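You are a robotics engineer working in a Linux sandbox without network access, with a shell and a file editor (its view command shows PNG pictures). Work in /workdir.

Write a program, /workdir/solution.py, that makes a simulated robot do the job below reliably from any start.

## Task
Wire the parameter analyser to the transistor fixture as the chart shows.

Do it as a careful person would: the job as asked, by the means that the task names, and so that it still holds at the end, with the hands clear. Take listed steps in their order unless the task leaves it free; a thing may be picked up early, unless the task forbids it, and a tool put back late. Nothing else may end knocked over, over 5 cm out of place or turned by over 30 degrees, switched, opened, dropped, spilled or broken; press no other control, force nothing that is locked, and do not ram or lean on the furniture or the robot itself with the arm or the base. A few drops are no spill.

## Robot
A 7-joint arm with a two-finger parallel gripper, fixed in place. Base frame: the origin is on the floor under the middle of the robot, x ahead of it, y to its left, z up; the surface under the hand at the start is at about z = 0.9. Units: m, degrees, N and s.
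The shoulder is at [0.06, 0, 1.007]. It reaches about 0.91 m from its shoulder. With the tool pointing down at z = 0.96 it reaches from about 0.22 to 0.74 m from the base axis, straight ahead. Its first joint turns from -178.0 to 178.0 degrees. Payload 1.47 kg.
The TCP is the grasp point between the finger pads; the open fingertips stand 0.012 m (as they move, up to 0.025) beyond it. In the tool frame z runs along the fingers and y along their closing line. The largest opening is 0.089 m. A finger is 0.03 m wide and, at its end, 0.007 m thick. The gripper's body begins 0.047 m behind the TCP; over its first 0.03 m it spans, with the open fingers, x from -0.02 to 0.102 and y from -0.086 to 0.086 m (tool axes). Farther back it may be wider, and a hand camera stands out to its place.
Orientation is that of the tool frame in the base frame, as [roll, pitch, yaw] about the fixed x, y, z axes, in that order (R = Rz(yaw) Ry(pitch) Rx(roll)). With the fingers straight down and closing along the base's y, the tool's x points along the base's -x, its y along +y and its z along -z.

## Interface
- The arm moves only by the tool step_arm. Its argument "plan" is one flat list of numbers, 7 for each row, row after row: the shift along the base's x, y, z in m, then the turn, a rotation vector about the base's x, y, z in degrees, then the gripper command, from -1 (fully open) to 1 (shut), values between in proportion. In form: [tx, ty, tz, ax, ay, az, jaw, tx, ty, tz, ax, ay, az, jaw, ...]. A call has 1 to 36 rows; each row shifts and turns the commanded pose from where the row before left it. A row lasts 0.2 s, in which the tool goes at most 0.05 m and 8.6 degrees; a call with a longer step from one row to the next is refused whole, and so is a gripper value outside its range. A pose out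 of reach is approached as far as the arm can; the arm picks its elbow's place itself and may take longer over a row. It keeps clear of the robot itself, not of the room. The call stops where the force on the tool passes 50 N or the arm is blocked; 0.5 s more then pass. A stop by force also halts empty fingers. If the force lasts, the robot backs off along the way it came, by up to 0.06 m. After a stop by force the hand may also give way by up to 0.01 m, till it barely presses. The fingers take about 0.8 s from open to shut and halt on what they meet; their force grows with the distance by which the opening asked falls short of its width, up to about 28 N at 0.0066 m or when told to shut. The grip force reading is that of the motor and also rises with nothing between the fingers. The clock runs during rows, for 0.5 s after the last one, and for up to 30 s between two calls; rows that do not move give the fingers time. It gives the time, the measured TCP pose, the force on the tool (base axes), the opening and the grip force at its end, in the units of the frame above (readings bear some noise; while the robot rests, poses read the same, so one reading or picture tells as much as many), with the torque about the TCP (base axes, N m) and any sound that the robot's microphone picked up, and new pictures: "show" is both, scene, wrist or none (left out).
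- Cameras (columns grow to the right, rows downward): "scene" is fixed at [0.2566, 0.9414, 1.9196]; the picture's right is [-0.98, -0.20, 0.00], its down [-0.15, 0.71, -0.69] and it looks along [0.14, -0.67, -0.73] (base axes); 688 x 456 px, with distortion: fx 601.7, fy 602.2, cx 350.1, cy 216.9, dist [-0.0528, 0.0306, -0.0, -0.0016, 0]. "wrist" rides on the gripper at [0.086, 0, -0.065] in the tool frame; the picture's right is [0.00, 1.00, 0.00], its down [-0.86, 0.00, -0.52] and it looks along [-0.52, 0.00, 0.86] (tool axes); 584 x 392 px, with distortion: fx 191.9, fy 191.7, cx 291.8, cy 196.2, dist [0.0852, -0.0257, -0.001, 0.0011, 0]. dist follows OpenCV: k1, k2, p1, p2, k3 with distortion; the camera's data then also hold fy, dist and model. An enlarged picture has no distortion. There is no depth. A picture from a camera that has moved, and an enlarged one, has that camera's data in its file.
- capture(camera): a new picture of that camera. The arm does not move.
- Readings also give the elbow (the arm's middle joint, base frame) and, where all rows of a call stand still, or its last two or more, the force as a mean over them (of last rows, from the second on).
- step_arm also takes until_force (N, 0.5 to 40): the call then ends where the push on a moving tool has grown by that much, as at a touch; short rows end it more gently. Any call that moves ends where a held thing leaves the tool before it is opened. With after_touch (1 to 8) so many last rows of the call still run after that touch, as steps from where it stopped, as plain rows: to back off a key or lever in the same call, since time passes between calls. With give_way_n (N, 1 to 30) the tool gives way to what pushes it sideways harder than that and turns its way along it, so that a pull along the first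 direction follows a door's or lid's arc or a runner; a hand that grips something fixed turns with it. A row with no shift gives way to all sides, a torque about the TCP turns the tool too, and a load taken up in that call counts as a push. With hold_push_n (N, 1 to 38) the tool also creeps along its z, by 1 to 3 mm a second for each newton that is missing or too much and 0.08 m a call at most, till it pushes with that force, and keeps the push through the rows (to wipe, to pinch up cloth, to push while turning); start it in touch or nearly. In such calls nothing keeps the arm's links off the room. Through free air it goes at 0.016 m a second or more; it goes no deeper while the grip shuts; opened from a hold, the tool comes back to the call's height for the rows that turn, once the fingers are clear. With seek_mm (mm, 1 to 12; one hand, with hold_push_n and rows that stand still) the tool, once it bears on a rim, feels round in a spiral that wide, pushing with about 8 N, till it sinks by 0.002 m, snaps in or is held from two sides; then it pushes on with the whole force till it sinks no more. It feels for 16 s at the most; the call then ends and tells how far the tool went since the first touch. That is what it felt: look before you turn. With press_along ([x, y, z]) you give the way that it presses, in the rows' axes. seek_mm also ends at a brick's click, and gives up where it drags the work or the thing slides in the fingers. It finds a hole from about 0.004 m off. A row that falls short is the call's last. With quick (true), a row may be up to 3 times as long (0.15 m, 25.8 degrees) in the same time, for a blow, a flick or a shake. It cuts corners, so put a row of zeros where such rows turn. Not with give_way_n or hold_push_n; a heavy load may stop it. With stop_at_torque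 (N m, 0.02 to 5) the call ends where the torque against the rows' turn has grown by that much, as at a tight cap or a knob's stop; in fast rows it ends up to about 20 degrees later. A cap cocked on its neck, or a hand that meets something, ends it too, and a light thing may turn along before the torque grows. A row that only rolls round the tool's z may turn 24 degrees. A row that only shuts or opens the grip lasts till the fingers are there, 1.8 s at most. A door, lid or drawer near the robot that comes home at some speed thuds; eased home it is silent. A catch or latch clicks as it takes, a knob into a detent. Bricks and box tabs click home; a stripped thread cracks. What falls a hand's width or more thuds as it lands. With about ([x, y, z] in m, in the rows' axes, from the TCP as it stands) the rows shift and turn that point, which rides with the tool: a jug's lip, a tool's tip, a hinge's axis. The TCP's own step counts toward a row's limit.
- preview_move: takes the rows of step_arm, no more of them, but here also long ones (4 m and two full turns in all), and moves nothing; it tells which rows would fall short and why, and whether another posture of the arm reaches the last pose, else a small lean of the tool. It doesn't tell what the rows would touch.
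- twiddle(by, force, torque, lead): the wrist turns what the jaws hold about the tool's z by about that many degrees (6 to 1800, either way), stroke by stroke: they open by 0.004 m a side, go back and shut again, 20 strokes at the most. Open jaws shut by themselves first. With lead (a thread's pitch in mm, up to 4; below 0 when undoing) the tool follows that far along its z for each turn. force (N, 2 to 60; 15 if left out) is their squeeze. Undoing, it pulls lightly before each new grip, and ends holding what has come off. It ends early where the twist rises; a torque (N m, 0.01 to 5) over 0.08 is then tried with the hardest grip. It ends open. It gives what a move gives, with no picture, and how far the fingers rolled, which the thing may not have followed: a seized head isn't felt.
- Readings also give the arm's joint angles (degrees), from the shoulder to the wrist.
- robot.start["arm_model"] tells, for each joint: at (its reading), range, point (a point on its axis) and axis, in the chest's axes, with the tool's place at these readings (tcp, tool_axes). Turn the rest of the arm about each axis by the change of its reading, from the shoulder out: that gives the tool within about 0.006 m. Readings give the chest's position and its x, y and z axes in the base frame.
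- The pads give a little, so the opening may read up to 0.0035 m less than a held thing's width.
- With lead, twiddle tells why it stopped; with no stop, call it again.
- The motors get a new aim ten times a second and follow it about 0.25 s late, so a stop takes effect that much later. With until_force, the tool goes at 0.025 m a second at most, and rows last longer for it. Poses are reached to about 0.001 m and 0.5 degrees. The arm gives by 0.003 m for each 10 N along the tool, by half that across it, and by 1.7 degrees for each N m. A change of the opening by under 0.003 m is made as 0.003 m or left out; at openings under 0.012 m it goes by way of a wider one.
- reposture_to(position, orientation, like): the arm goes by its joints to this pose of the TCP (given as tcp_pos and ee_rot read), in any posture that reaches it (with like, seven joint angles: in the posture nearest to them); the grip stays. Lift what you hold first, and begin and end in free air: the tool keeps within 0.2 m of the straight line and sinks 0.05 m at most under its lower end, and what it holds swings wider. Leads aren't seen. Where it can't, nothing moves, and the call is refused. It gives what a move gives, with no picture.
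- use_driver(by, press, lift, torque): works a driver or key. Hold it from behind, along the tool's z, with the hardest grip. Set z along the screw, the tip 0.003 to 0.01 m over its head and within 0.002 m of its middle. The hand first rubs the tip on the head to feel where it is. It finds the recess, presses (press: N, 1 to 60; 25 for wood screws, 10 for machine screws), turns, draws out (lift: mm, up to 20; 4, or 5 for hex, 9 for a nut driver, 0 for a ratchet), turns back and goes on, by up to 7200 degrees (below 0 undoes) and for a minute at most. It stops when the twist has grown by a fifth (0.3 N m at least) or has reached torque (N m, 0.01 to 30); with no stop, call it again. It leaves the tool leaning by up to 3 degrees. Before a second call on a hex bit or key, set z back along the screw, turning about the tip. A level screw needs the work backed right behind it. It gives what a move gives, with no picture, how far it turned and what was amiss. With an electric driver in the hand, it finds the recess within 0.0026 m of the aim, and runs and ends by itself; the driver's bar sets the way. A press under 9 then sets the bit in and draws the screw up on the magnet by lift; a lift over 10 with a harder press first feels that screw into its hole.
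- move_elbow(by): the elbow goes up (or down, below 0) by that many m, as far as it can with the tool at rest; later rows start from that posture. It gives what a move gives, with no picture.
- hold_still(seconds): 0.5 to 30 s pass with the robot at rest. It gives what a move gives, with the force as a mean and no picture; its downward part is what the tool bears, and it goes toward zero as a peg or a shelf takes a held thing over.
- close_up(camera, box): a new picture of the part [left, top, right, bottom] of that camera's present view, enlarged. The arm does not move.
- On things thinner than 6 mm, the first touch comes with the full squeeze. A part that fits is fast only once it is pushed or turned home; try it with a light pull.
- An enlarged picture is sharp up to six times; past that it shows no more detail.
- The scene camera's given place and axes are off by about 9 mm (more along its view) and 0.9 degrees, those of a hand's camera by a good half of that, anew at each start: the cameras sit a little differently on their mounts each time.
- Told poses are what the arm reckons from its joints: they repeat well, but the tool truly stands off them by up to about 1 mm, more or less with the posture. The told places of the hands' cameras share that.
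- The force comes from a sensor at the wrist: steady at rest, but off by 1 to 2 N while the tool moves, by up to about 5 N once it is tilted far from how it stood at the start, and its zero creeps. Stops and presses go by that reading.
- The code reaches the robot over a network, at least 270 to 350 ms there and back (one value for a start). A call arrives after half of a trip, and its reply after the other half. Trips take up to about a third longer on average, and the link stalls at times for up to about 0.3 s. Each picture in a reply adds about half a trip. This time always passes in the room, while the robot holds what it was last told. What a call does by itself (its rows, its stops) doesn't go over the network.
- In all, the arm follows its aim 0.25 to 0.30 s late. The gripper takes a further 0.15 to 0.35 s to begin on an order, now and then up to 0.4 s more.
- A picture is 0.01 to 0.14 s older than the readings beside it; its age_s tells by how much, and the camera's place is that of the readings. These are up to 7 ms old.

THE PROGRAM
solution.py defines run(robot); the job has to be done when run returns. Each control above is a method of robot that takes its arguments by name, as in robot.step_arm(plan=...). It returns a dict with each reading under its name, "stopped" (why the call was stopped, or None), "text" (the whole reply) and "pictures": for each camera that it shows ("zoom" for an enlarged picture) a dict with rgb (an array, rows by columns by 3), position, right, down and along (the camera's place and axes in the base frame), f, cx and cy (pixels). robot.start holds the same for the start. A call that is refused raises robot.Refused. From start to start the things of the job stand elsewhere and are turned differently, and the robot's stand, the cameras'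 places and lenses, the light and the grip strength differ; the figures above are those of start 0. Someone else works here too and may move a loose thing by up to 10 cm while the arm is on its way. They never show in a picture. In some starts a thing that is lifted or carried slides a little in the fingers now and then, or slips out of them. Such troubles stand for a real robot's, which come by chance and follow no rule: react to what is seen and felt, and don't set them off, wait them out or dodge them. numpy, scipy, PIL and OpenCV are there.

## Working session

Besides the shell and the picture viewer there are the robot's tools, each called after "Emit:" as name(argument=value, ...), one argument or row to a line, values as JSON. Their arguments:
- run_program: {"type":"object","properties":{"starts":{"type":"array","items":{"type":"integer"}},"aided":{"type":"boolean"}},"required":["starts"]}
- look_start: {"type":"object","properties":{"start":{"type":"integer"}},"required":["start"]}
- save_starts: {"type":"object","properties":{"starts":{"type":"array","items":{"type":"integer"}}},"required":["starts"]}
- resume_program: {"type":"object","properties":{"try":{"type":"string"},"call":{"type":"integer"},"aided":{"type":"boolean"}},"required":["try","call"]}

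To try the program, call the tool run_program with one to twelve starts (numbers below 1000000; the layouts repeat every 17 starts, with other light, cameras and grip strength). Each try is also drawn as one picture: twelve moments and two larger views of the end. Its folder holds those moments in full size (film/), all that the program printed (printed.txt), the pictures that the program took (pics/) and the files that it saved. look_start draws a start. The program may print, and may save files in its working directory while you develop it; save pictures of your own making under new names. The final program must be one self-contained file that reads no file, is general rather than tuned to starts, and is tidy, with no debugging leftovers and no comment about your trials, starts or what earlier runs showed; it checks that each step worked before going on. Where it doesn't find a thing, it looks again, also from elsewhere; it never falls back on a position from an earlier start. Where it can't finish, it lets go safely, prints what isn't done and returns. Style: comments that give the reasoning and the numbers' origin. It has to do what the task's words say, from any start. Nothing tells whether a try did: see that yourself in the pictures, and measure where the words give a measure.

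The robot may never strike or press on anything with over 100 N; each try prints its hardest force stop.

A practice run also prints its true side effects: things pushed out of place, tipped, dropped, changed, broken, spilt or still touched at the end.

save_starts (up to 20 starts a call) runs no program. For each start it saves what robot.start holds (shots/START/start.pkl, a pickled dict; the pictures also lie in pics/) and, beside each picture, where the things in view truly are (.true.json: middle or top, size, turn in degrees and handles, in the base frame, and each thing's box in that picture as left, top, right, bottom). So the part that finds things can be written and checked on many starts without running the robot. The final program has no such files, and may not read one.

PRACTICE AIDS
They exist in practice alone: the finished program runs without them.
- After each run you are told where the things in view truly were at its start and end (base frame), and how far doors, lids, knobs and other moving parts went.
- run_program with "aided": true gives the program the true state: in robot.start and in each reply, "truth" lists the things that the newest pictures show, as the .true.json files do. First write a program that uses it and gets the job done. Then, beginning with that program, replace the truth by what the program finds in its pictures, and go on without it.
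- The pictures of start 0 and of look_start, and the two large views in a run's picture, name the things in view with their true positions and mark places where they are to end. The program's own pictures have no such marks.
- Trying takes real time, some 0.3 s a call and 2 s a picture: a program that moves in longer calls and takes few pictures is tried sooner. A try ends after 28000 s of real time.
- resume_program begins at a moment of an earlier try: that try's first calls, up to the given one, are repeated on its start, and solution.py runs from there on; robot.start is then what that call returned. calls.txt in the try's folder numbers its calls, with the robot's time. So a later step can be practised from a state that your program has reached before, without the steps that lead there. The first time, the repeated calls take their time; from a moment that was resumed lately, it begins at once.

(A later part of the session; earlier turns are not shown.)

```bash
cd /workdir && cat src/a_geometry.py src/b_arm.py
```

```text
"""Wire the parameter analyser to the transistor fixture as the wiring chart shows."""
from itertools import product

import cv2
import numpy as np
from scipy import ndimage
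from scipy.optimize import least_squares, linear_sum_assignment
from scipy.spatial.transform import Rotation

UP = np.array([0.0, 0.0, 1.0])
MAX_OPENING = 0.089


class Trouble(Exception):
    """A step did not work; the text says which."""


# ---------------------------------------------------------------- geometry

def heading(azimuth):
    """The level unit vector at this azimuth (degrees from the base's x)."""
    return np.array([np.cos(np.radians(azimuth)), np.sin(np.radians(azimuth)), 0.0])


def azimuth_of(vector):
    return float(np.degrees(np.arctan2(vector[1], vector[0])))


def wrap(angle):
    return (angle + 180.0) % 360.0 - 180.0


def turn(axis, angle):
    return Rotation.from_rotvec(np.asarray(axis, float) * angle, degrees=True).as_matrix()


def lean(azimuth, tilt):
    """Tool axes with the camera's side toward the azimuth and the fingers tilted that way."""
    a, t = heading(azimuth), np.radians(tilt)
    z = a * np.sin(t) - UP * np.cos(t)
    x = a * np.cos(t) + UP * np.sin(t)
    return np.column_stack([x, np.cross(z, x), z])


def level_grid(centre, azimuth, half_length, half_width, cell):
    """Points of a level patch, laid out as seen from above with the azimuth at the top."""
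    rows, columns = (int(round(h / cell)) for h in (half_length, half_width))
    ahead = -cell * np.arange(-rows, rows + 1)[:, None, None]
    left = -cell * np.arange(-columns, columns + 1)[None, :, None]
    return centre + ahead * heading(azimuth) + left * heading(azimuth + 90)


def grid_point(grid, row, column):
    return grid[0, 0] + row * (grid[1, 0] - grid[0, 0]) + column * (grid[0, 1] - grid[0, 0])


def peak(score):
    """Row, column (to a part of a cell, by a parabola) and value of a map's highest point."""
    i, j = np.unravel_index(np.argmax(score), score.shape)

    def offset(line, k):
        if not 0 < k < len(line) - 1:
            return 0.0
        bend = line[k - 1] - 2 * line[k] + line[k + 1]
        return 0.5 * (line[k - 1] - line[k + 1]) / bend if bend < 0 else 0.0

    return i + offset(score[:, j], i), j + offset(score[i], j), float(score[i, j])


def correlate(image, template, mask=None):
    """Normalised correlation; flat places, where it is undefined, count as no match."""
    score = cv2.matchTemplate(np.float32(image), np.float32(template), cv2.TM_CCOEFF_NORMED,
                              mask=None if mask is None else np.float32(mask))
    return np.where(np.abs(np.nan_to_num(score, nan=9.0)) <= 1.001, score, 0.0)


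# ---------------------------------------------------------------- cameras

# The hand camera's place and axes (right, down, along) in the tool frame, from the data sheet.
CAMERA_PLACE = np.array([0.0861, 0.0, -0.0655])
CAMERA_SQUINT = 31.12
CAMERA_AXES = turn([0, 1, 0], -CAMERA_SQUINT) @ turn(UP, 90)


class View:
    """A picture with its camera. mount is the true camera's shift and turn from the told one."""

    def __init__(self, picture, mount=np.zeros(6)):
        self.picture = picture
        self.rgb = picture["rgb"]
        self.focal = np.array([picture["f"], picture.get("fy", picture["f"])])
        self.middle = np.array([picture["cx"], picture["cy"]])
        self.dist = np.array(picture.get("dist", np.zeros(5)), float)
        told = np.column_stack([picture["right"], picture["down"], picture["along"]])
        told = Rotation.from_matrix(told).as_matrix()
        self.place = picture["position"] + told @ mount[:3]
        self.axes = told @ Rotation.from_rotvec(mount[3:]).as_matrix()
        # The told camera pose is steadier than the TCP reading, so it serves as the tool's pose.
        self.tool_axes = told @ CAMERA_AXES.T
        self.tcp = picture["position"] - self.tool_axes @ CAMERA_PLACE

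    def project(self, points):
        local = (np.asarray(points) - self.place) @ self.axes
        depth = np.maximum(local[..., 2], 1e-6)
        x, y = local[..., 0] / depth, local[..., 1] / depth
        k1, k2, p1, p2, _ = self.dist
        r2 = x * x + y * y
        scale = 1 + k1 * r2 + k2 * r2 * r2
        bent = np.stack([x * scale + 2 * p1 * x * y + p2 * (r2 + 2 * x * x),
                         y * scale + p1 * (r2 + 2 * y * y) + 2 * p2 * x * y], -1)
        # Beyond the picture's corners the distortion polynomial folds back.
        return np.where((r2 < 3.2)[..., None], bent * self.focal + self.middle, -1000.0)

    def ray(self, pixel):
        flat = (np.asarray(pixel, float) - self.middle) / self.focal
        x, y = cv2.undistortPoints(flat.reshape(1, 1, 2), np.eye(3), self.dist).ravel()
        return self.axes @ np.array([x, y, 1.0])

    def on_plane(self, pixel, point, normal=UP):
        ray = self.ray(pixel)
        return self.place + ray * ((point - self.place) @ normal) / (ray @ normal)

    def sample(self, points):
        """The colours seen at a grid of points, and which of them lie in the picture."""
        pixels = np.float32(self.project(points))
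        limit = np.array(self.rgb.shape[1::-1]) - 2
        colours = cv2.remap(self.rgb, pixels[..., 0], pixels[..., 1], cv2.INTER_CUBIC,
                            borderMode=cv2.BORDER_REPLICATE)
        return np.float32(colours), ((pixels >= 1) & (pixels <= limit)).all(-1)


# ---------------------------------------------------------------- the arm

class Arm:
    """Moves the tool through absolute poses; keeps the commanded pose, which the rows shift."""

    def __init__(self, robot):
        self.robot = robot
        self.reply = robot.start
        self.lens = robot.start["pictures"]["wrist"]
        self.mount = np.zeros(6)
        self.opening = robot.start["gripper_width"]
        self.heard = ""
        self.take_reading()

    def take_reading(self):
        self.place, self.axes = self.tcp, self.tool_axes

    @property
    def tcp(self):
        return np.array(self.reply["tcp_pos"])

    @property
    def tool_axes(self):
        return Rotation.from_euler("xyz", self.reply["ee_rot"], degrees=True).as_matrix()

    @property
    def force(self):
        return np.array(self.reply["wrist_force"])

    @property
    def width(self):
        return self.reply["gripper_width"]

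    @property
    def joints(self):
        return np.array(self.reply["joint angles"])

    def send(self, rows, **options):
        """Run rows of (shift, turn); True if they all ran."""
        jaw = float(np.clip(1 - 2 * self.opening / MAX_OPENING, -1, 1))
        for first in range(0, len(rows), 36):
            part = rows[first:first + 36]
            plan = [float(number) for row in part for number in (*row, jaw)]
            self.reply = self.robot.step_arm(plan=plan, **options)
            self.heard += str(self.reply.get("heard") or "")
            for row in part:
                self.place = self.place + row[:3]
                self.axes = Rotation.from_rotvec(row[3:], degrees=True).as_matrix() @ self.axes
            # Rows that fall short are not reported as a stop, but leave the tool elsewhere too.
            if self.reply["stopped"] or "out of reach" in self.reply["text"] or np.linalg.norm(self.tcp - self.place) > 0.04:
                self.take_reading()
                return False
        return True

    def move(self, *poses, step=0.04, **options):
        """Go straight from pose to pose (place, axes); True if nothing stopped the arm."""
        rows, place, axes = [], self.place, self.axes
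        for next_place, next_axes in poses:
            shift = next_place - place
            rotation = Rotation.from_matrix(next_axes @ axes.T).as_rotvec(degrees=True)
            count = int(np.ceil(max(np.linalg.norm(shift) / step, np.linalg.norm(rotation) / 8, 1)))
            rows += [np.r_[shift, rotation] / count] * count
            place, axes = next_place, next_axes
        return self.send(rows, **options)

    def shift(self, by, **options):
        return self.move((self.place + by, self.axes), **options)

    def grip(self, opening, **options):
        self.opening = opening
        self.send([np.zeros(6)], **options)

    def reposture(self, place, axes, joints):
        """Go by the joints, which also undoes any twisted posture; True if the arm could."""
        angles = Rotation.from_matrix(axes).as_euler("xyz", degrees=True)
        try:
            self.reply = self.robot.reposture_to(position=[float(v) for v in place],
                                                 orientation=[float(v) for v in angles],
                                                 like=[float(v) for v in joints])
        except self.robot.Refused:
            return False
        self.take_reading()
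        return not self.reply["stopped"]

    def look(self):
        return View(self.robot.capture(camera="wrist")["pictures"]["wrist"], self.mount)

    def expected_view(self):
        """The hand camera as it stands now, for aiming a close-up."""
        right, down, along = (self.tool_axes @ CAMERA_AXES).T
        place = self.tcp + self.tool_axes @ CAMERA_PLACE
        return View(dict(self.lens, position=place, right=right, down=down, along=along), self.mount)

    def look_at(self, points):
        """A close-up that holds these points, at most six times enlarged (no sharper beyond)."""
        pixels = self.expected_view().project(np.reshape(points, (-1, 3)))
        size = np.array(self.lens["rgb"].shape[1::-1], float)
        low, high = np.clip(pixels.min(0), 0, size), np.clip(pixels.max(0), 0, size)
        half = size / 2 * max(((high - low) / size).max(), 1 / 6)
        middle = np.clip((low + high) / 2, half, size - half)
        box = [int(round(v)) for v in (*(middle - half), *(middle + half))]
        return View(self.robot.close_up(camera="wrist", box=box)["pictures"]["zoom"], self.mount)


def camera_pose(place, azimuth, tilt):
    """The tool pose that puts the hand camera here, looking tilt degrees from straight down."""
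    axes = lean(azimuth, tilt + CAMERA_SQUINT)
    return place - axes @ CAMERA_PLACE, axes


def hand_blocks(opening):
    """The hand as blocks (x, y and z ranges in the tool frame), measured from pictures of it."""
    w = opening / 2
    finger = [(-0.016, 0.016, w, w + 0.007, -0.021, 0.024),
              (-0.008, 0.008, w, w + 0.014, -0.021, 0.013),
              (-0.014, 0.014, w, w + 0.018, -0.030, -0.016),
              (-0.007, 0.007, w, w + 0.035, -0.046, -0.028),
              (-0.008, 0.008, w, w + 0.053, -0.068, -0.042)]
    body = [(-0.025, 0.025, -0.053, 0.053, -0.080, -0.047),
            (-0.038, 0.038, -0.053, 0.053, -0.155, -0.080),
            (-0.058, -0.035, -0.013, 0.013, -0.126, -0.086),
            (0.020, 0.102, -0.020, 0.020, -0.095, -0.050),
            (-0.050, 0.050, -0.050, 0.050, -0.300, -0.155)]
    return finger + [(x0, x1, -y1, -y0, z0, z1) for x0, x1, y0, y1, z0, z1 in finger] + body


def block_points(block, spacing):
    spans = [np.linspace(low, high, int((high - low) / spacing) + 2) for low, high in np.reshape(block, (3, 2))]
    return np.stack(np.meshgrid(*spans), -1).reshape(-1, 3)


# The camera mast on the robot's own stand, and how far the elbow's middle must keep from it.
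MAST, MAST_CLEARANCE = np.array([-0.095, 0.16]), 0.125


class Chain:
    """The arm's joints, to foresee the postures that a path will bring."""

    def __init__(self, start):
        model = start["arm_model"]
        chest, chest_axes = np.array(start["chest position"]), np.array(start["chest axes"]).T
        self.zero, self.limits = np.array(model["at"]), np.array(model["range"])
        self.points = chest + np.array(model["point"]) @ chest_axes.T
        self.directions = np.array(model["axis"]) @ chest_axes.T
        self.tcp = chest + chest_axes @ model["tcp"]
        self.axes = chest_axes @ np.array(model["tool_axes"]).T

    def forward(self, joints):
        turns = Rotation.from_rotvec(self.directions * (joints - self.zero)[:, None], degrees=True).as_matrix()
        rotation, shift, points, directions = np.eye(3), np.zeros(3), [], []
        for point, direction, own in zip(self.points, self.directions, turns):
            points.append(rotation @ point + shift)
            directions.append(rotation @ direction)
            rotation = rotation @ own
            shift = points[-1] - rotation @ point
        return rotation @ self.tcp + shift, rotation @ self.axes, np.array(points), np.array(directions)

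    def reach(self, joints, place, axes):
        """The joints for a pose by the least motion, which is how the arm chooses too; or None."""
        for _ in range(25):
            tcp, tool, points, directions = self.forward(joints)
            error = np.r_[place - tcp, Rotation.from_matrix(axes @ tool.T).as_rotvec()]
            if np.abs(error).max() < 0.001:
                return joints
            jacobian = np.vstack([np.cross(directions, tcp - points).T, directions.T])
            change = jacobian.T @ np.linalg.solve(jacobian @ jacobian.T + 1e-4 * np.eye(6), error)
            joints = joints + np.degrees(change) * min(1.0, 0.3 / np.abs(change).max())
        return None

    def strain(self, joints, poses, floor):
        """How awkward the way through these poses is: under 1 it is safe, and 0 is easy."""
        worst = 0.0
        for place, axes in poses:
            tcp, tool = self.forward(joints)[:2]
            rotation = Rotation.from_matrix(axes @ tool.T).as_rotvec()
            count = int(max(np.linalg.norm(place - tcp) / 0.06, np.linalg.norm(rotation) / 0.25)) + 1
            for part in np.arange(1, count + 1) / count:
                joints = self.reach(joints, tcp + part * (place - tcp),
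                                    Rotation.from_rotvec(part * rotation).as_matrix() @ tool)
                if joints is None:
                    return np.inf
                elbow = self.forward(joints)[2][2:4]
                margin = np.minimum(joints - self.limits[:, 0], self.limits[:, 1] - joints).min()
                worst = max(worst, 1 - (margin - 6) / 24, 1 - (elbow[:, 2].min() - floor - 0.17) / 0.1,
                            1 - (np.linalg.norm(elbow[:, :2] - MAST, axis=1).min() - MAST_CLEARANCE) / 0.05)
        return worst

    def best_posture(self, poses, floor):
        """The strain and the joints of the best elbow swing to begin these poses with."""
        place, axes = poses[0]
        bearing = azimuth_of(place)
        roll = wrap(bearing - azimuth_of(axes[:, 0]))
        best = (np.inf, None)
        for swing in (0, 25, -25, 50, -50, 80, -80):
            joints = self.reach(np.array([bearing + swing, -30, -swing, 100, 0, 80, roll]), place, axes)
            if joints is not None:
                strain = self.strain(joints, poses, floor) + abs(swing) / 500
                if strain < best[0]:
                    best = (strain, joints)
            if best[0] < 0.25:
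                break
        return best
```

```bash
cd /workdir && cat src/c_boxes.py src/d_bench.py
```

```text
# ---------------------------------------------------------------- the two boxes

# Sizes of the apparatus, measured from pictures: seven sockets in a row on each box's top.
SOCKETS = 7
PITCH = 0.038
SOCKET_RADIUS = 0.0083
BOX_HALF_WIDTH, BOX_FRONT, BOX_BACK = 0.148, 0.049, 0.098
ANALYSER_HEIGHT, FIXTURE_HEIGHT = 0.070, 0.055
PORTRAIT_CELL = 0.0005


class Box:
    """pose: the middle socket's x, y, z, the azimuth of the box's back, and the row's slope."""

    def __init__(self, name, height, pose):
        self.name, self.height, self.pose = name, height, np.array(pose, float)
        self.portrait = None
        self.plugged = {}

    @property
    def centre(self):
        return self.pose[:3]

    @property
    def azimuth(self):
        return self.pose[3]

    def point(self, back, left, pose=None):
        """A point of the top, given from the middle socket."""
        pose = self.pose if pose is None else pose
        back, left = np.asarray(back)[..., None], np.asarray(left)[..., None]
        return pose[:3] + back * heading(pose[3]) + left * (heading(pose[3] + 90) + pose[4] * UP)

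    def socket(self, index, pose=None):
        """Sockets count from the left as the robot sees them."""
        return self.point(0.0, (SOCKETS // 2 - np.asarray(index)) * PITCH, pose)

    def local(self, points):
        """Back, left and height over the top."""
        axes = np.column_stack([heading(self.azimuth), heading(self.azimuth + 90), UP])
        return (points - self.centre) @ axes

    def outside(self, points):
        """Level distance from the box's outline, below 0 within it."""
        local = self.local(points)
        along = np.maximum(local[..., 0] - BOX_BACK, -BOX_FRONT - local[..., 0])
        across = np.abs(local[..., 1]) - BOX_HALF_WIDTH
        return np.where((along > 0) & (across > 0), np.hypot(along, across), np.maximum(along, across))

    def corners(self):
        return self.point(np.array([-BOX_FRONT, -BOX_FRONT, BOX_BACK, BOX_BACK]),
                          np.array([1, -1, -1, 1]) * BOX_HALF_WIDTH)

    def grey(self, colours):
        """The lettering is black on the analyser and white on the fixture; coloured leads fade from this."""
        return colours.max(-1) if self.name == "analyser" else colours.min(-1)

    def top_grid(self, pose, margin, cell):
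        """The top without its rounded edge, in whole cells of all the sizes in use, plus a margin."""
        return level_grid(self.point(0.024, 0.0, pose), pose[3], 0.072 + margin, 0.144 + margin, cell)

    def match(self, view, cell, reach, turns):
        """The pose, within reach and these turns, at which a view best shows the portrait's lettering."""
        def lettering(colours):
            grey = self.grey(colours)
            return cv2.GaussianBlur(grey, (0, 0), 0.7) - cv2.GaussianBlur(grey, (0, 0), 0.008 / cell)

        size = self.top_grid(self.pose, 0.0, cell).shape[1::-1]
        template = lettering(cv2.resize(self.portrait, size, interpolation=cv2.INTER_AREA))
        # Only the lettering's own places count, so that plugs and cords on the top do little harm.
        mask = ndimage.maximum_filter(np.abs(template) > 0.4 * np.abs(template).max(), int(0.006 / cell) + 1)
        fits = []
        for angle in turns:
            grid = self.top_grid(self.pose + [0, 0, 0, angle, 0], reach, cell)
            row, column, score = peak(correlate(lettering(view.sample(grid)[0]), template, mask))
            fits.append((*grid_point(grid, row + size[1] // 2, column + size[0] // 2), self.azimuth + angle, score))
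        fits = np.array(fits)
        best, _, score = peak(fits[:, 4:])
        x, y, z, azimuth = (np.interp(best, np.arange(len(fits)), fits[:, k]) for k in range(4))
        return np.r_[[x, y, z] - 0.024 * heading(azimuth), azimuth, self.pose[4]], score


def socket_scores(colours, cell):
    """How much each cell of a level patch looks like the middle of a socket's dark disc."""
    reach = int(round(1.5 * SOCKET_RADIUS / cell))
    radius = cell * np.hypot(*np.mgrid[-reach:reach + 1, -reach:reach + 1])
    template = np.clip((radius - SOCKET_RADIUS) / max(cell, 0.0005), -1, 1)
    # The middle is left out: the hole's bright rim lies there.
    mask = (radius > 0.5 * SOCKET_RADIUS) & (radius < 1.5 * SOCKET_RADIUS)
    return np.pad(correlate(colours.max(-1), template, mask), reach)


def spot_socket(view, guess, reach):
    """The socket within reach of the guess, on the level of the guess, and how well it matches."""
    half = reach + 1.5 * SOCKET_RADIUS
    grid = level_grid(guess, 0, half, half, 0.0004)
    colours, seen = view.sample(grid)
    if not seen.all():
        return guess, 0.0
    row, column, score = peak(socket_scores(colours, 0.0004))
    return grid_point(grid, row, column), score


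def find_socket_rows(view, level):
    """Rows of seven evenly spaced discs: (end to end sockets, mean colour of the top) each."""
    cell = 0.0012
    grid = level_grid(np.r_[view.place[:2], level], 0, 0.55, 0.55, cell)
    colours, seen = view.sample(grid)
    score = socket_scores(colours, cell) * seen
    spots = np.argwhere((score == ndimage.maximum_filter(score, 11)) & (score > 0.55))
    lenient = ndimage.maximum_filter(score, 3)
    found = []
    for first in spots:
        span = np.linalg.norm(spots - first, axis=1) * cell / (PITCH * (SOCKETS - 1))
        for last in spots[np.abs(span - 1) < 0.12]:
            cells = np.rint(np.linspace(first, last, SOCKETS)).astype(int)
            scores = np.sort(lenient[tuple(cells.T)])
            # Glare or a cord may spoil one socket of the row.
            if scores[1] > 0.5:
                found.append((scores.mean(), cells))
    rows = []
    for _, cells in sorted(found, key=lambda item: -item[0]):
        points = grid[tuple(cells.T)]
        if all(np.linalg.norm(points[3] - other[3]) > 5 * PITCH for other, _ in rows):
            between = (cells[1:] + cells[:-1]) // 2
            rows.append((points, np.median(colours[tuple(between.T)], axis=0)))
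    return rows[:2]


def boxes_in(view, table):
    """The analyser and the fixture as one picture from above places them, or None."""
    rows = find_socket_rows(view, table + (ANALYSER_HEIGHT + FIXTURE_HEIGHT) / 2)
    if len(rows) < 2:
        return None
    # The fixture is the blue box, the analyser the pale one.
    rows.sort(key=lambda row: row[1][2] / row[1].sum())
    boxes = []
    for (points, _), name, height in zip(rows, ("analyser", "fixture"), (ANALYSER_HEIGHT, FIXTURE_HEIGHT)):
        along = points[-1] - points[0]
        # The known length of the row gives its distance from the camera.
        centre = view.place + (points.mean(0) - view.place) * PITCH * (SOCKETS - 1) / np.linalg.norm(along)
        back = np.cross(UP, along)
        boxes.append(Box(name, height, [*centre, azimuth_of(back * np.sign(back @ centre)), 0.0]))
    return boxes


def sightings_in(view, boxes, reach):
    """(picture, box number, socket number, pixel) of the bare sockets that a view shows well."""
    found = []
    for number, box in enumerate(boxes):
        for index in range(SOCKETS):
            point, score = spot_socket(view, box.socket(index), reach)
            if score > 0.8:
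                found.append((view.picture, number, index, view.project(point)))
    return found


def adjust(sightings, boxes, mount, free_mount):
    """Fit the boxes' poses, and the camera's mount if asked, to the sightings; gives the mount."""
    groups = {}
    for picture, number, index, pixel in sightings:
        groups.setdefault((id(picture), number), (picture, number, []))[2].append((index, *pixel))
    groups = [(picture, number, np.array(rows)) for picture, number, rows in groups.values()]
    start = np.r_[mount, boxes[0].pose, boxes[1].pose]
    # Loose priors, so that whatever the sightings leave open stays as it was. The mount is told
    # to about 5 mm and half a degree.
    spread = np.r_[np.repeat([0.005, 0.01], 3) * (1 if free_mount else 1e-4), [0.1, 0.1, 0.01, 20, 0.02] * 2]

    def errors(change):
        values = start + change * spread
        parts = [change]
        for picture, number, rows in groups:
            view = View(picture, values[:6])
            points = boxes[number].socket(rows[:, 0], values[6 + 5 * number:11 + 5 * number])
            # In units of a milliradian, which is about what a sighting is good to.
            parts.append(((view.project(points) - rows[:, 1:]) / view.focal * 1000).ravel())
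        return np.concatenate(parts)

    values = start + least_squares(errors, np.zeros(16), loss="soft_l1", f_scale=2.0).x * spread
    boxes[0].pose, boxes[1].pose = values[6:11], values[11:16]
    return values[:6]


# ---------------------------------------------------------------- the bench

NOMINAL_TABLE = 0.9
# The hand camera sees the whole bench from here: distance from the base axis, height over the table.
OVERVIEW_REACH, OVERVIEW_HEIGHT = 0.42, 0.46
# The elbow-up posture with a straight wrist, apart from the first joint.
EASY_POSTURE = [-30, 0, 100, 0, 80, 0]
# A plug in its socket, with the first bend of its cord.
STANDING_HEIGHT = 0.05


class Bench:
    """What is known of the work place."""

    def __init__(self, arm):
        self.arm = arm
        self.chain = Chain(arm.robot.start)
        self.table = NOMINAL_TABLE
        self.azimuth = 0.0
        self.boxes = []

    @property
    def ahead(self):
        return heading(self.azimuth)

    @property
    def left(self):
        return heading(self.azimuth + 90)

    def high_pose(self, azimuth, aside=0.0):
        place = self.ahead * OVERVIEW_REACH + self.left * aside + UP * (self.table + OVERVIEW_HEIGHT)
        return camera_pose(place, azimuth, 0)

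    def go_over(self):
        """Take the hand to where it overlooks the bench."""
        pose = self.high_pose(self.azimuth)
        if not self.arm.reposture(*pose, [self.azimuth, *EASY_POSTURE]):
            self.arm.move(pose)

    def face(self, point, azimuth, tilt, distance):
        """Aim the hand camera at a point."""
        self.arm.move(camera_pose(point - distance * lean(azimuth, tilt)[:, 2], azimuth, tilt))

    def hidden(self, view, points):
        """Which of these points the view can't see for the fingers or the boxes."""
        solids = [view.tcp + block_points(block, 1.0) @ view.tool_axes.T
                  for block in hand_blocks(self.arm.width)[:11]]
        if points[0, 0, 2] < self.table + 0.03:
            solids += [np.vstack([box.corners(), box.corners() - UP * box.height]) for box in self.boxes]
            solids += [box.socket(index) + block_points((-0.009, 0.009, -0.009, 0.009, 0, STANDING_HEIGHT), 1.0)
                       for box in self.boxes for index in box.plugged]
        # Outlines are drawn in an ideal camera, where edges stay straight.
        size, focal = 1400, 350.0

        def ideal(places):
            local = (places - view.place) @ view.axes
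            return local[..., :2] / np.maximum(local[..., 2:], 0.005) * focal + size / 2

        cover = np.zeros((size, size), np.uint8)
        for solid in solids:
            cv2.fillConvexPoly(cover, cv2.convexHull(np.int32(np.rint(ideal(solid)))), 1)
        pixels = np.float32(ideal(points))
        return cv2.remap(cv2.dilate(cover, np.ones((3, 3))), pixels[..., 0], pixels[..., 1], cv2.INTER_NEAREST) > 0

    def survey(self):
        """Find the boxes, then fit them and the camera's mount to views from several sides."""
        arm = self.arm
        # Shut fingers hide the least.
        arm.grip(0.012)
        for self.azimuth in (0, 45, -45, 90, -90, 20, -20):
            self.go_over()
            view = arm.look()
            self.boxes = boxes_in(view, self.table)
            if self.boxes:
                break
        else:
            raise Trouble("the analyser and the fixture were not found")
        self.azimuth = azimuth_of(sum(heading(box.azimuth) for box in self.boxes))
        sightings = sightings_in(view, self.boxes, 0.005)
        analyser, fixture = self.boxes
        portraits = []
        # Turning the hand about two different axes tells the camera's offset from the boxes' places.
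        for box, swing, tilt in ((analyser, 0, 0), (analyser, 70, 20), (analyser, 150, -55),
                                 (fixture, 0, 0), (fixture, -70, 20), (fixture, -150, -55)):
            self.face(box.point(-0.02, 0.0), self.azimuth + swing, tilt, 0.26)
            view = arm.look_at(box.corners() if tilt == 0 else box.socket([-0.7, SOCKETS - 0.3]))
            sightings += sightings_in(view, self.boxes, 0.010)
            arm.mount = adjust(sightings, self.boxes, arm.mount, True)
            if tilt == 0:
                portraits.append(view.picture)
            elif tilt < 0:
                self.go_over()
        for box, picture in zip(self.boxes, portraits):
            box.portrait = View(picture, arm.mount).sample(box.top_grid(box.pose, 0.0, PORTRAIT_CELL))[0]
        # The sockets' discs stand half a millimetre proud of the tops.
        self.table = min(box.centre[2] - box.height for box in self.boxes) - 0.0005
        log('mount', arm.mount.tolist()); log('boxes', [x.pose.tolist() for x in self.boxes], 'table', self.table, 'az', self.azimuth)

    def follow_boxes(self, view):
        """Boxes are loose. Measure anew any that this view shows out of place; True if there was one."""
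        moved = False
        for box in self.boxes:
            pose, score = box.match(view, 0.002, 0.006, [-1, 0, 1])
            if score > 0.4 and np.linalg.norm(pose[:2] - box.pose[:2]) < 0.0015 and abs(pose[3] - box.pose[3]) < 0.7:
                continue
            far_pose, far_score = box.match(view, 0.003, 0.12, np.arange(-36, 37, 3))
            self.measure(box, far_pose if far_score > score + 0.05 else pose)
            moved = True
        return moved

    def measure(self, box, guess):
        """Measure a box from close above, where it stands within 1 cm and 3 degrees of the guess."""
        known, box.pose = box.pose, guess
        self.face(box.point(-0.02, 0.0), self.azimuth, 0, 0.28)
        view = self.arm.look_at(box.corners())
        box.pose, score = box.match(view, 0.001, 0.01, np.arange(-3, 3.1, 0.5))
        if score < 0.3:
            box.pose = known
            raise Trouble(f"the {box.name} was not found again")
        adjust(sightings_in(view, self.boxes, 0.005), self.boxes, self.arm.mount, False)
        log('measured', box.name, box.pose, score)
```

```bash
cd /workdir && cat src/e_plugs.py src/f_handle.py
```

```text
# ---------------------------------------------------------------- finding plugs

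# A plug along its pin, from its middle: the relief's end, the body's two ends, the pin's tip.
RELIEF_END, BODY_REAR, BODY_FRONT, PIN_TIP = -0.026, -0.0155, 0.0135, 0.028
PLUG_WIDTH, CORD_WIDTH = 0.013, 0.0036
# Hues (degrees) of the insulation, with the grey table as white, and how far each may stray.
HUES = {"red": (2, 13), "orange": (25, 13), "yellow": (52, 16), "green": (137, 35), "blue": (212, 25)}
COLOURS = (*HUES, "black", "white")


class Plug:
    """A plug that lies flat: its middle, the azimuth of its pin, and how well it matched."""

    def __init__(self, colour, centre, azimuth, score):
        self.colour, self.centre, self.azimuth, self.score = colour, centre, azimuth, score

    def point(self, along):
        return self.centre + along * heading(self.azimuth)

    def top(self):
        """Points of its upper side, for keeping the fingers off it."""
        across = heading(self.azimuth + 90) * PLUG_WIDTH / 2
        body = [self.point(along) + side * across for along in np.linspace(BODY_REAR, BODY_FRONT, 7) for side in (-1, 0, 1)]
        ends = [self.point(along) for along in (RELIEF_END, -0.021, 0.02, PIN_TIP)]
        return np.vstack([np.array(body) + UP * PLUG_WIDTH / 2, np.array(ends) + UP * 0.003])


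def hue_and_chroma(tone):
    """These two stay as they are under a white highlight."""
    x = tone[..., 0] - (tone[..., 1] + tone[..., 2]) / 2
    y = (tone[..., 1] - tone[..., 2]) * np.sqrt(3) / 2
    return np.degrees(np.arctan2(y, x)), np.hypot(x, y)


def ramp(values, zero_at, one_at):
    return np.clip((values - zero_at) / (one_at - zero_at), 0, 1)


class Patch:
    """A level patch as seen from above, pieced from views; tone is the colour over the table's."""

    def __init__(self, views, grid, hidden):
        self.grid = grid
        self.cell = float(np.linalg.norm(grid[0, 1] - grid[0, 0]))
        self.azimuth = azimuth_of(grid[0, 0] - grid[1, 0])
        self.tone = np.ones(grid.shape, np.float32)
        self.seen = np.zeros(grid.shape[:2], bool)
        for view in views:
            colours, seen = view.sample(grid)
            seen &= ~hidden(view, grid)
            if seen.sum() > 100:
                # Each picture has its own exposure. The table is most of its lighter half.
                light = colours[seen & (colours.sum(-1) >= np.median(colours[seen].sum(-1)))]
                self.tone[seen] = colours[seen] / np.percentile(light, 30, axis=0)
                self.seen |= seen
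        # The table's own shading and glare: a median over 5 cm, more than any plug covers.
        coarse = cv2.resize(self.tone, None, fx=self.cell / 0.004, fy=self.cell / 0.004, interpolation=cv2.INTER_AREA)
        coarse = cv2.medianBlur(np.uint8(np.clip(coarse * 150, 0, 255)), 13)
        self.ground = cv2.resize(np.float32(coarse) / 150, grid.shape[1::-1], interpolation=cv2.INTER_LINEAR)

    def paint(self, colour):
        """How much each cell has this colour: 1 on a lead, 0 on the table."""
        tone = cv2.GaussianBlur(self.tone, (0, 0), max(0.0005 / self.cell, 0.5))
        hue, chroma = hue_and_chroma(tone)
        saturation = chroma / tone.max(-1).clip(0.45)
        grey = ramp(saturation, 0.3, 0.18)
        if colour in HUES:
            middle, spread = HUES[colour]
            amount = ramp(np.abs(wrap(hue - middle)), spread, 0.6 * spread) * ramp(saturation, 0.15, 0.38)
        elif colour == "black":
            amount = grey * ramp(tone.mean(-1) / self.ground.mean(-1).clip(0.6), 0.78, 0.55)
        else:
            # White is only a seventh lighter than the table and a little warmer; the shadow
            # round it counts against the surroundings and so helps.
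            step = tone - self.ground
            amount = grey * np.clip((step.mean(-1) + step[..., 0] - step[..., 2] - 0.04) / 0.18, -0.1, 1)
        return np.float32(amount * self.seen)

    def anything(self):
        """How much each cell is covered by a lead of whatever colour."""
        return np.max([self.paint(colour) for colour in COLOURS], axis=0)


def plug_filter(cell, angle, blur):
    """Weights that sum to about 1 on a plug's paint; angle is the pin's, from the patch's top."""
    reach = int(0.044 / cell)
    down, right = cell * np.mgrid[-reach:reach + 1, -reach:reach + 1]
    c, s = np.cos(np.radians(angle)), np.sin(np.radians(angle))
    along, aside = -down * c - right * s, np.abs(down * s - right * c)
    half = PLUG_WIDTH / 2

    def zone(rear, front, inner, outer):
        inside = np.minimum(np.minimum(along - rear, front - along), np.minimum(aside - inner, outer - aside))
        weights = np.clip(inside / cell + 0.5, 0, 1)
        return weights / weights.sum()

    body = zone(BODY_REAR, BODY_FRONT, -1, half) * 0.75
    # The relief and the cord share the body's colour and the pin doesn't: that tells the ends apart.
    cord = zone(RELIEF_END - 0.012, BODY_REAR, -1, 0.0025) * 0.25
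    flanks = zone(BODY_REAR, BODY_FRONT, half + blur, half + blur + 0.004) * 0.7
    nose = zone(BODY_FRONT + blur, BODY_FRONT + blur + 0.008, -1, half) * 0.25
    shoulders = zone(BODY_REAR - blur - 0.008, BODY_REAR - blur, 0.0045, half + 0.003) * 0.2
    return np.float32(body + cord - flanks - nose - shoulders)


def find_plugs(patch, colour, blur, least=0.42):
    """The plugs of this colour in a patch, best first. blur is the doubt about their outline."""
    paint = patch.paint(colour)
    best, angles = np.full(paint.shape, -1.0), np.zeros(paint.shape)
    for angle in range(0, 360, 10):
        score = cv2.filter2D(paint, -1, plug_filter(patch.cell, angle, blur), borderType=cv2.BORDER_CONSTANT)
        angles[score > best] = angle
        best = np.maximum(best, score)
    # A real plug lies on the light table, unlike a key of the keyboard.
    best *= ramp(patch.ground.mean(-1), 0.5, 0.65)
    # It also has a cord, unlike a stripe of floor tape. Gaps where other cords cross are bridged.
    pieces, _ = ndimage.label(ndimage.maximum_filter(paint > 0.3, 2 * int(0.003 / patch.cell) + 1), np.ones((3, 3)))
    tops = np.argwhere((best == ndimage.maximum_filter(best, int(0.025 / patch.cell))) & (best > least))
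    plugs = []
    margin, slack = int(0.044 / patch.cell), int(np.ceil(0.003 / patch.cell))
    padded = np.pad(paint, margin + slack)
    for row, column in tops:
        window = padded[row:row + 2 * (margin + slack) + 1, column:column + 2 * (margin + slack) + 1]
        fits = [(peak(cv2.matchTemplate(window, plug_filter(patch.cell, angle, blur), cv2.TM_CCORR)), angle)
                for angle in angles[row, column] + np.arange(-9, 9.1, 1.5)]
        (down, right, _), angle = max(fits, key=lambda fit: fit[0][2])
        centre = grid_point(patch.grid, row + down - slack, column + right - slack)
        extent = np.linalg.norm(patch.grid[pieces == pieces[row, column]] - centre, axis=1).max()
        score = best[row, column] * (1.0 if extent > 0.05 else 0.8)
        plugs.append(Plug(colour, centre, wrap(patch.azimuth + angle), float(score)))
    return sorted(plugs, key=lambda plug: -plug.score)


def find_cord(patch, colour):
    """Points on the middle line of this colour's cord where it runs fairly straight, and its azimuths."""
    paint = patch.paint(colour)
    half_width = cv2.distanceTransform(np.uint8(paint > 0.45), cv2.DIST_L2, 5) * patch.cell
    smooth = cv2.GaussianBlur(paint, (0, 0), 0.001 / patch.cell)
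    # Squared, the gradients on a cord's two flanks agree; their mean gives its direction.
    square = (cv2.Sobel(smooth, -1, 1, 0) + 1j * cv2.Sobel(smooth, -1, 0, 1)) ** 2
    mean = ndimage.gaussian_filter(square, 0.006 / patch.cell)
    straight = np.abs(mean) > 0.8 * ndimage.gaussian_filter(np.abs(square), 0.006 / patch.cell)
    widest = ndimage.maximum_filter(half_width, 2 * int(0.003 / patch.cell) + 1)
    middle = straight & (half_width > 0.001) & (half_width > widest - 0.5 * patch.cell) & (widest < 0.0032)
    # Short pieces are glints or grain.
    pieces, count = ndimage.label(ndimage.maximum_filter(middle, 2 * int(0.003 / patch.cell) + 1), np.ones((3, 3)))
    spans = [0.0] + [np.hypot(a.stop - a.start, b.stop - b.start) * patch.cell for a, b in ndimage.find_objects(pieces)]
    middle &= np.array(spans)[pieces] > 0.03
    return patch.grid[middle], patch.azimuth - np.degrees(np.angle(mean[middle])) / 2


# ---------------------------------------------------------------- handling leads on the table

# The hand takes a lying plug leaning this far toward its pin. Turned by a right angle, it then
# leans 40 degrees the other way with the pin down, and the cord leaves freely beside the fingers.
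PICK_TILT = 50
# The finger corner that is lowest in that lean, and the place along the plug where it goes.
FINGER_CORNER, CORNER_ALONG = np.array([-0.015, 0.0, 0.024]), -0.010
FINGER_TIP = np.array([0.0, 0.0, 0.024])
# What the opening reads with a plug gripped squarely, with one gripped anyhow, and with a cord.
SQUARE_HOLD, ANY_HOLD, CORD_HOLD = (0.0115, 0.0142), (0.010, 0.03), (0.0012, 0.0045)


class Grasp:
    """A way to take what lies at a point of the table: the hand leans by tilt toward the azimuth,
    is rolled about that direction, and sets its lowest corner down this far along from the point."""

    def __init__(self, point, azimuth, tilt=PICK_TILT, roll=0, opening=0.022, along=CORNER_ALONG):
        self.point, self.azimuth, self.tilt, self.roll = point, azimuth, tilt, roll
        self.opening, self.along = opening, along

    def pose(self, height=0.0, point=None, swing=0.0):
        """The tool's pose at this height over the grasp, or over another point and swung round."""
        way = heading(self.azimuth + swing)
        axes = turn(way, self.roll) @ lean(self.azimuth + swing, self.tilt)
        # Rolled, one finger's outer edge meets the table first.
        height += (self.opening / 2 + 0.007) * abs(np.sin(np.radians(self.roll)))
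        return (self.point if point is None else point) + self.along * way + UP * height - axes @ FINGER_CORNER, axes

    def meets(self, points, margin=0.0015):
        """Which of these points lie in the fingers or between them."""
        place, axes = self.pose()
        x, y, z = np.abs((points - place) @ axes[:, 0]), np.abs((points - place) @ axes[:, 1]), (points - place) @ axes[:, 2]
        return np.any([(x < wide + margin) & (y < outer + margin) & (z < end + margin)
                       for _, wide, _, outer, _, end in hand_blocks(self.opening)[:2]], axis=0)


class Handler(Bench):
    """Finds leads on the table, takes them up and lays them down."""

    def __init__(self, arm):
        super().__init__(arm)
        self.map = None
        self.bad_places = []

    def on_table(self, point):
        return np.r_[point[:2], self.table]

    def room(self, points):
        """Level distance from the nearer box."""
        return np.min([box.outside(points) for box in self.boxes], axis=0)

    def clearance(self, pose, opening):
        """How far the hand in this pose keeps from the boxes and the plugs that stand in them."""
        points = pose[0] + np.vstack([block_points(block, 0.01) for block in hand_blocks(opening)]) @ pose[1].T
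        gaps = []
        for box in self.boxes:
            over = box.local(points)[:, 2]
            gaps.append(np.maximum(box.outside(points), over).min())
            for index in box.plugged:
                aside = np.linalg.norm((points - box.socket(index))[:, :2], axis=1)
                gaps.append(np.maximum(aside - 0.009, over - STANDING_HEIGHT).min())
        return min(gaps)

    def can_go(self, *poses):
        return self.chain.strain(self.arm.joints, poses, self.table) < 1

    def stage(self, *poses):
        """Take, high over the bench, the posture from which these poses go best; True if there is one."""
        start = self.high_pose(azimuth_of(poses[0][1][:, 0]))
        strain, joints = self.chain.best_posture([start, *poses], self.table)
        log('strain', strain)
        return strain < 1 and self.arm.reposture(*start, joints)

    def withdraw(self):
        """Let go and lift the hand clear of everything."""
        arm = self.arm
        if arm.opening < arm.width + 0.004:
            arm.grip(arm.width + 0.011)
        arm.shift(UP * max(self.table + 0.24 - arm.place[2], 0.0))

    # -------- looking

    def overlook(self, side, aside=0.0):
        """From above: check the boxes, and map the table with a sharper picture of one side."""
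        self.arm.opening = 0.012
        self.go_over()
        self.arm.move(self.high_pose(self.azimuth, aside))
        view = self.arm.look()
        if self.follow_boxes(view):
            self.arm.move(self.high_pose(self.azimuth, aside))
            view = self.arm.look()
        level = UP * (self.table + PLUG_WIDTH / 2)
        half = [self.ahead * ahead + self.left * left * side + level for ahead in (0.24, 0.72) for left in (-0.1, 0.58)]
        grid = level_grid(self.ahead * 0.5 + level, self.azimuth, 0.32, 0.62, 0.0015)
        self.map = Patch([view, self.arm.look_at(half)], grid, self.hidden)

    def look_down(self, point, azimuth, half, then=()):
        """The table round a point from close above, in a posture that suits the poses to come; or None."""
        point = self.on_table(point) + UP * 0.008
        for toward, tilt, after in ((azimuth, 0, then), (azimuth, 0, ()), (self.azimuth, 0, ()), (self.azimuth, 25, ())):
            pose = camera_pose(point - max(0.21, 2.2 * half) * lean(toward, tilt)[:, 2], toward, tilt)
            if self.clearance(pose, 0.012) > 0.015 and self.stage(pose, *after) and self.arm.move(pose):
                grid = level_grid(point, toward, half, 1.45 * half, half / 120)
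                return Patch([self.arm.look_at(grid[::len(grid) - 1, ::grid.shape[1] - 1])], grid, self.hidden)
        return None

    def locate(self, colour, side, then=lambda plug: ()):
        """A lying plug of this colour, by choice on this side, seen from close by, and its neighbours."""
        for look, aside in ((side, 0.0), (-side, 0.0), (side, 0.2 * side), (-side, -0.2 * side)):
            self.overlook(look, aside)
            plugs = [plug for plug in find_plugs(self.map, colour, 0.002) if plug.score > 0.53 and self.room(plug.centre) < 0.45]
            log('rough', [(p.centre, round(p.azimuth, 1), round(p.score, 2)) for p in plugs[:4]])
            # A stretch of cord scores about 0.5 and a plug over 0.7.
            for rough in sorted(plugs, key=lambda plug: -min(plug.score, 0.75) - 0.15 * side * (plug.centre @ self.left))[:3]:
                patch = self.look_down(rough.centre, rough.azimuth, 0.06, then(rough))
                found = find_plugs(patch, colour, 0.0007, 0.62) if patch else []
                log('close', [(p.centre, round(p.azimuth, 1), round(p.score, 2)) for p in found[:2]])
                if found:
                    others = [plug for other in COLOURS for plug in find_plugs(patch, other, 0.0007, 0.62)
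                              if np.linalg.norm(plug.centre - found[0].centre) > 0.008]
                    log('others', [(p.colour, p.centre, round(p.azimuth, 1), round(p.score, 2)) for p in others])
                    return found[0], others
                self.withdraw()
        raise Trouble(f"no loose {colour} plug was found")

    # -------- taking

    def feasible(self, grasp, others, then=()):
        tops = [np.c_[plug.top()[:, :2], np.minimum(plug.top()[:, 2], self.table + PLUG_WIDTH)] for plug in others]
        return (self.clearance(grasp.pose(), grasp.opening) > 0.005 and not any(grasp.meets(top).any() for top in tops)
                and self.can_go(grasp.pose(0.07), grasp.pose(), *then))

    def plug_grasps(self, plug, firm):
        """Grasps of a plug, best first. One that lies skew to the fingers squares itself as they shut.
        A firm grasp is good for plugging in; the others hold less, but do to move the plug."""
        skews = (0, 10, -10, 20, -20, 30, -30)
        choices = (product([0], [PICK_TILT], [0], skews) if firm
                   else product((0, 180), (PICK_TILT, 30, 15, 0), (0, 10, -10, 15, -15, 20, -20), skews))
        for flip, tilt, roll, skew in sorted(choices, key=lambda c: c[0] / 180 - c[1] / 60 + abs(c[2]) / 4 + abs(c[3]) / 10):
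            for opening in (0.022, 0.019):
                yield Grasp(self.on_table(plug.centre), plug.azimuth + flip + skew, tilt, roll, opening + 0.0004 * abs(skew))

    def cord_grasp(self, colour, near, allowed=lambda points: True):
        """A pinch of this colour's cord, as near to a point as there is room for the fingers."""
        self.go_over()
        patch = self.look_down(near, self.azimuth, 0.11)
        if not patch:
            raise Trouble(f"the {colour} cord is out of reach")
        points, azimuths = find_cord(patch, colour)
        own = patch.paint(colour) > 0.2
        foreign = patch.grid[(patch.anything() > 0.6) & ~ndimage.maximum_filter(own, 5)]
        choices = []
        for point, azimuth in list(zip(points[allowed(points) & (self.room(points) > 0.02)], azimuths[allowed(points) & (self.room(points) > 0.02)]))[::6]:
            for flip in (0, 180):
                grasp = Grasp(self.on_table(point), azimuth + flip, 0, 0, 0.013, FINGER_CORNER[0])
                # Another cord under the fingertips would hold them off the table.
                clutter = grasp.meets(foreign).sum() * patch.cell ** 2 if len(foreign) else 0.0
                failed = sum(np.linalg.norm(point - place) < 0.02 for place in self.bad_places)
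                choices.append((np.linalg.norm((point - near)[:2]) + min(clutter, 4e-5) * 3000 + 0.1 * failed
                                + abs(wrap(grasp.azimuth - self.azimuth)) * 1e-4, grasp))
        for cost, grasp in sorted(choices, key=lambda choice: choice[0]):
            if self.feasible(grasp, []):
                log('cord grasp', grasp.point, grasp.azimuth, 'cost', cost, len(choices))
                return grasp
        raise Trouble(f"there is no room to pinch the {colour} cord")

    def take(self, grasp, hold):
        """Feel for the table, shut the fingers and check the opening; gives the view at that moment."""
        arm = self.arm
        log('take', grasp.point, 'az', round(grasp.azimuth), 'tilt', grasp.tilt, 'roll', grasp.roll, 'open', grasp.opening)
        arm.opening = grasp.opening
        if arm.move(grasp.pose(0.07), grasp.pose(0.022)):
            arm.move(grasp.pose(-0.005), step=0.003, until_force=3)
        landed = (arm.tcp - grasp.pose()[0])[2]
        log('landed', round(landed * 1000, 1))
        # On a neighbouring cord the fingers still reach the plug; on a plug they don't.
        if landed < 0.007:
            arm.shift(UP * 0.0007)
            arm.grip(0.0, show="wrist")
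            if arm.width > hold[1] and landed < 0.003 and hold is not CORD_HOLD:
                # A cord that lies close beside the plug came along: grip over it.
                arm.grip(grasp.opening)
                arm.shift(UP * CORD_WIDTH)
                arm.grip(0.0, show="wrist")
            log('width', arm.width)
            if hold[0] < arm.width < hold[1]:
                return View(arm.reply["pictures"]["wrist"], arm.mount)
        self.bad_places.append(grasp.point)
        raise Trouble("the fingers did not get hold of the lead")

    def carry(self, *poses, step=0.025):
        """Move with a lead in the fingers."""
        if not self.arm.move(*poses, step=step) or self.arm.width < CORD_HOLD[0]:
            raise Trouble("the lead slipped out" if self.arm.width < CORD_HOLD[0] else "the arm was stopped")

    def lay_down(self, grasp, point, swing=0.0):
        """Set the held lead down at a point, or short of it where its cord comes taut."""
        arm = self.arm
        over, down = grasp.pose(0.03, point, swing), grasp.pose(-0.003, point, swing)
        if not arm.move(over, step=0.005, until_force=6):
            log('taut', arm.force)
            arm.shift((arm.place - over[0]) / max(np.linalg.norm(arm.place - over[0]), 0.01) * [0.01, 0.01, 0])
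        arm.shift(UP * (down[0] - arm.place)[2], step=0.004, until_force=2.5)
        self.withdraw()

    # -------- making room

    def free_place(self, plug, azimuth, room):
        """The least cluttered place for a plug nearby, this far from the boxes, toward its cord's side."""
        grid, cell = self.map.grid, self.map.cell
        down, right = cell * np.mgrid[-30:31, -30:31]
        c, s = np.cos(np.radians(azimuth - self.map.azimuth)), np.sin(np.radians(azimuth - self.map.azimuth))
        window = np.float32((np.abs(down * c + right * s) < 0.035) & (np.abs(down * s - right * c) < 0.02))
        cover = np.maximum(self.map.anything(), 0.3 * ~self.map.seen)
        clutter = cv2.filter2D(np.float32(cover), -1, window / window.sum())
        way = self.on_table(plug.centre) - grid * [1, 1, 0] - UP * self.table
        distance = np.linalg.norm(way, axis=-1)
        # The table is known to lie in front of the boxes; going toward the cord keeps that slack.
        in_front = np.any([(np.abs(box.local(grid)[..., 1]) < BOX_HALF_WIDTH + 0.04) & (box.local(grid)[..., 0] < 0)
                           for box in self.boxes], axis=0)
        allowed = in_front & (self.room(grid) > room) & (self.room(grid) < 0.25) & (distance > 0.04)
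        cost = 3 * clutter + distance + (way @ heading(plug.azimuth) < 0.35 * distance) * 0.15 + 10 * ~allowed
        return self.on_table(grid[np.unravel_index(np.argmin(cost), cost.shape)])

    def relocate(self, plug, others, room=0.1):
        """Move a plug to where the hand can take it firmly: by its body, or else by its cord."""
        # With the pin toward the robot the hand would have to lean in from beyond its reach.
        relative = wrap(plug.azimuth - self.azimuth)
        swing = np.clip(relative, -95, 95) - relative
        place = self.free_place(plug, plug.azimuth + swing, room)
        failures = sum(np.linalg.norm(self.on_table(plug.centre) - bad) < 0.012 for bad in self.bad_places)
        log('relocate to', place, 'swing', swing, 'failures', failures)
        for grasp in self.plug_grasps(plug, False) if failures % 2 == 0 else ():
            if self.feasible(grasp, others, [grasp.pose(0.03, place, swing)]):
                self.take(grasp, ANY_HOLD)
                self.carry(grasp.pose(0.006), grasp.pose(0.025, grasp.point + 0.2 * (place - grasp.point), 0.2 * swing), step=0.01)
                return self.lay_down(grasp, place, swing)
        self.withdraw()
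        self.bad_places.append(self.on_table(plug.centre))
        grasp = self.cord_grasp(plug.colour, plug.point(-0.06), lambda points: np.linalg.norm(points - plug.centre, axis=1) > 0.045)
        self.take(grasp, CORD_HOLD)
        self.carry(grasp.pose(0.03))
        # The plug trails behind the pinch, so go on past the place by that much.
        way = (place - grasp.point) / np.linalg.norm(place - grasp.point)
        end = place + way * min(np.linalg.norm(grasp.point - plug.centre), 0.06)
        self.lay_down(grasp, end if 0.07 < self.room(end) < 0.27 else place)
```

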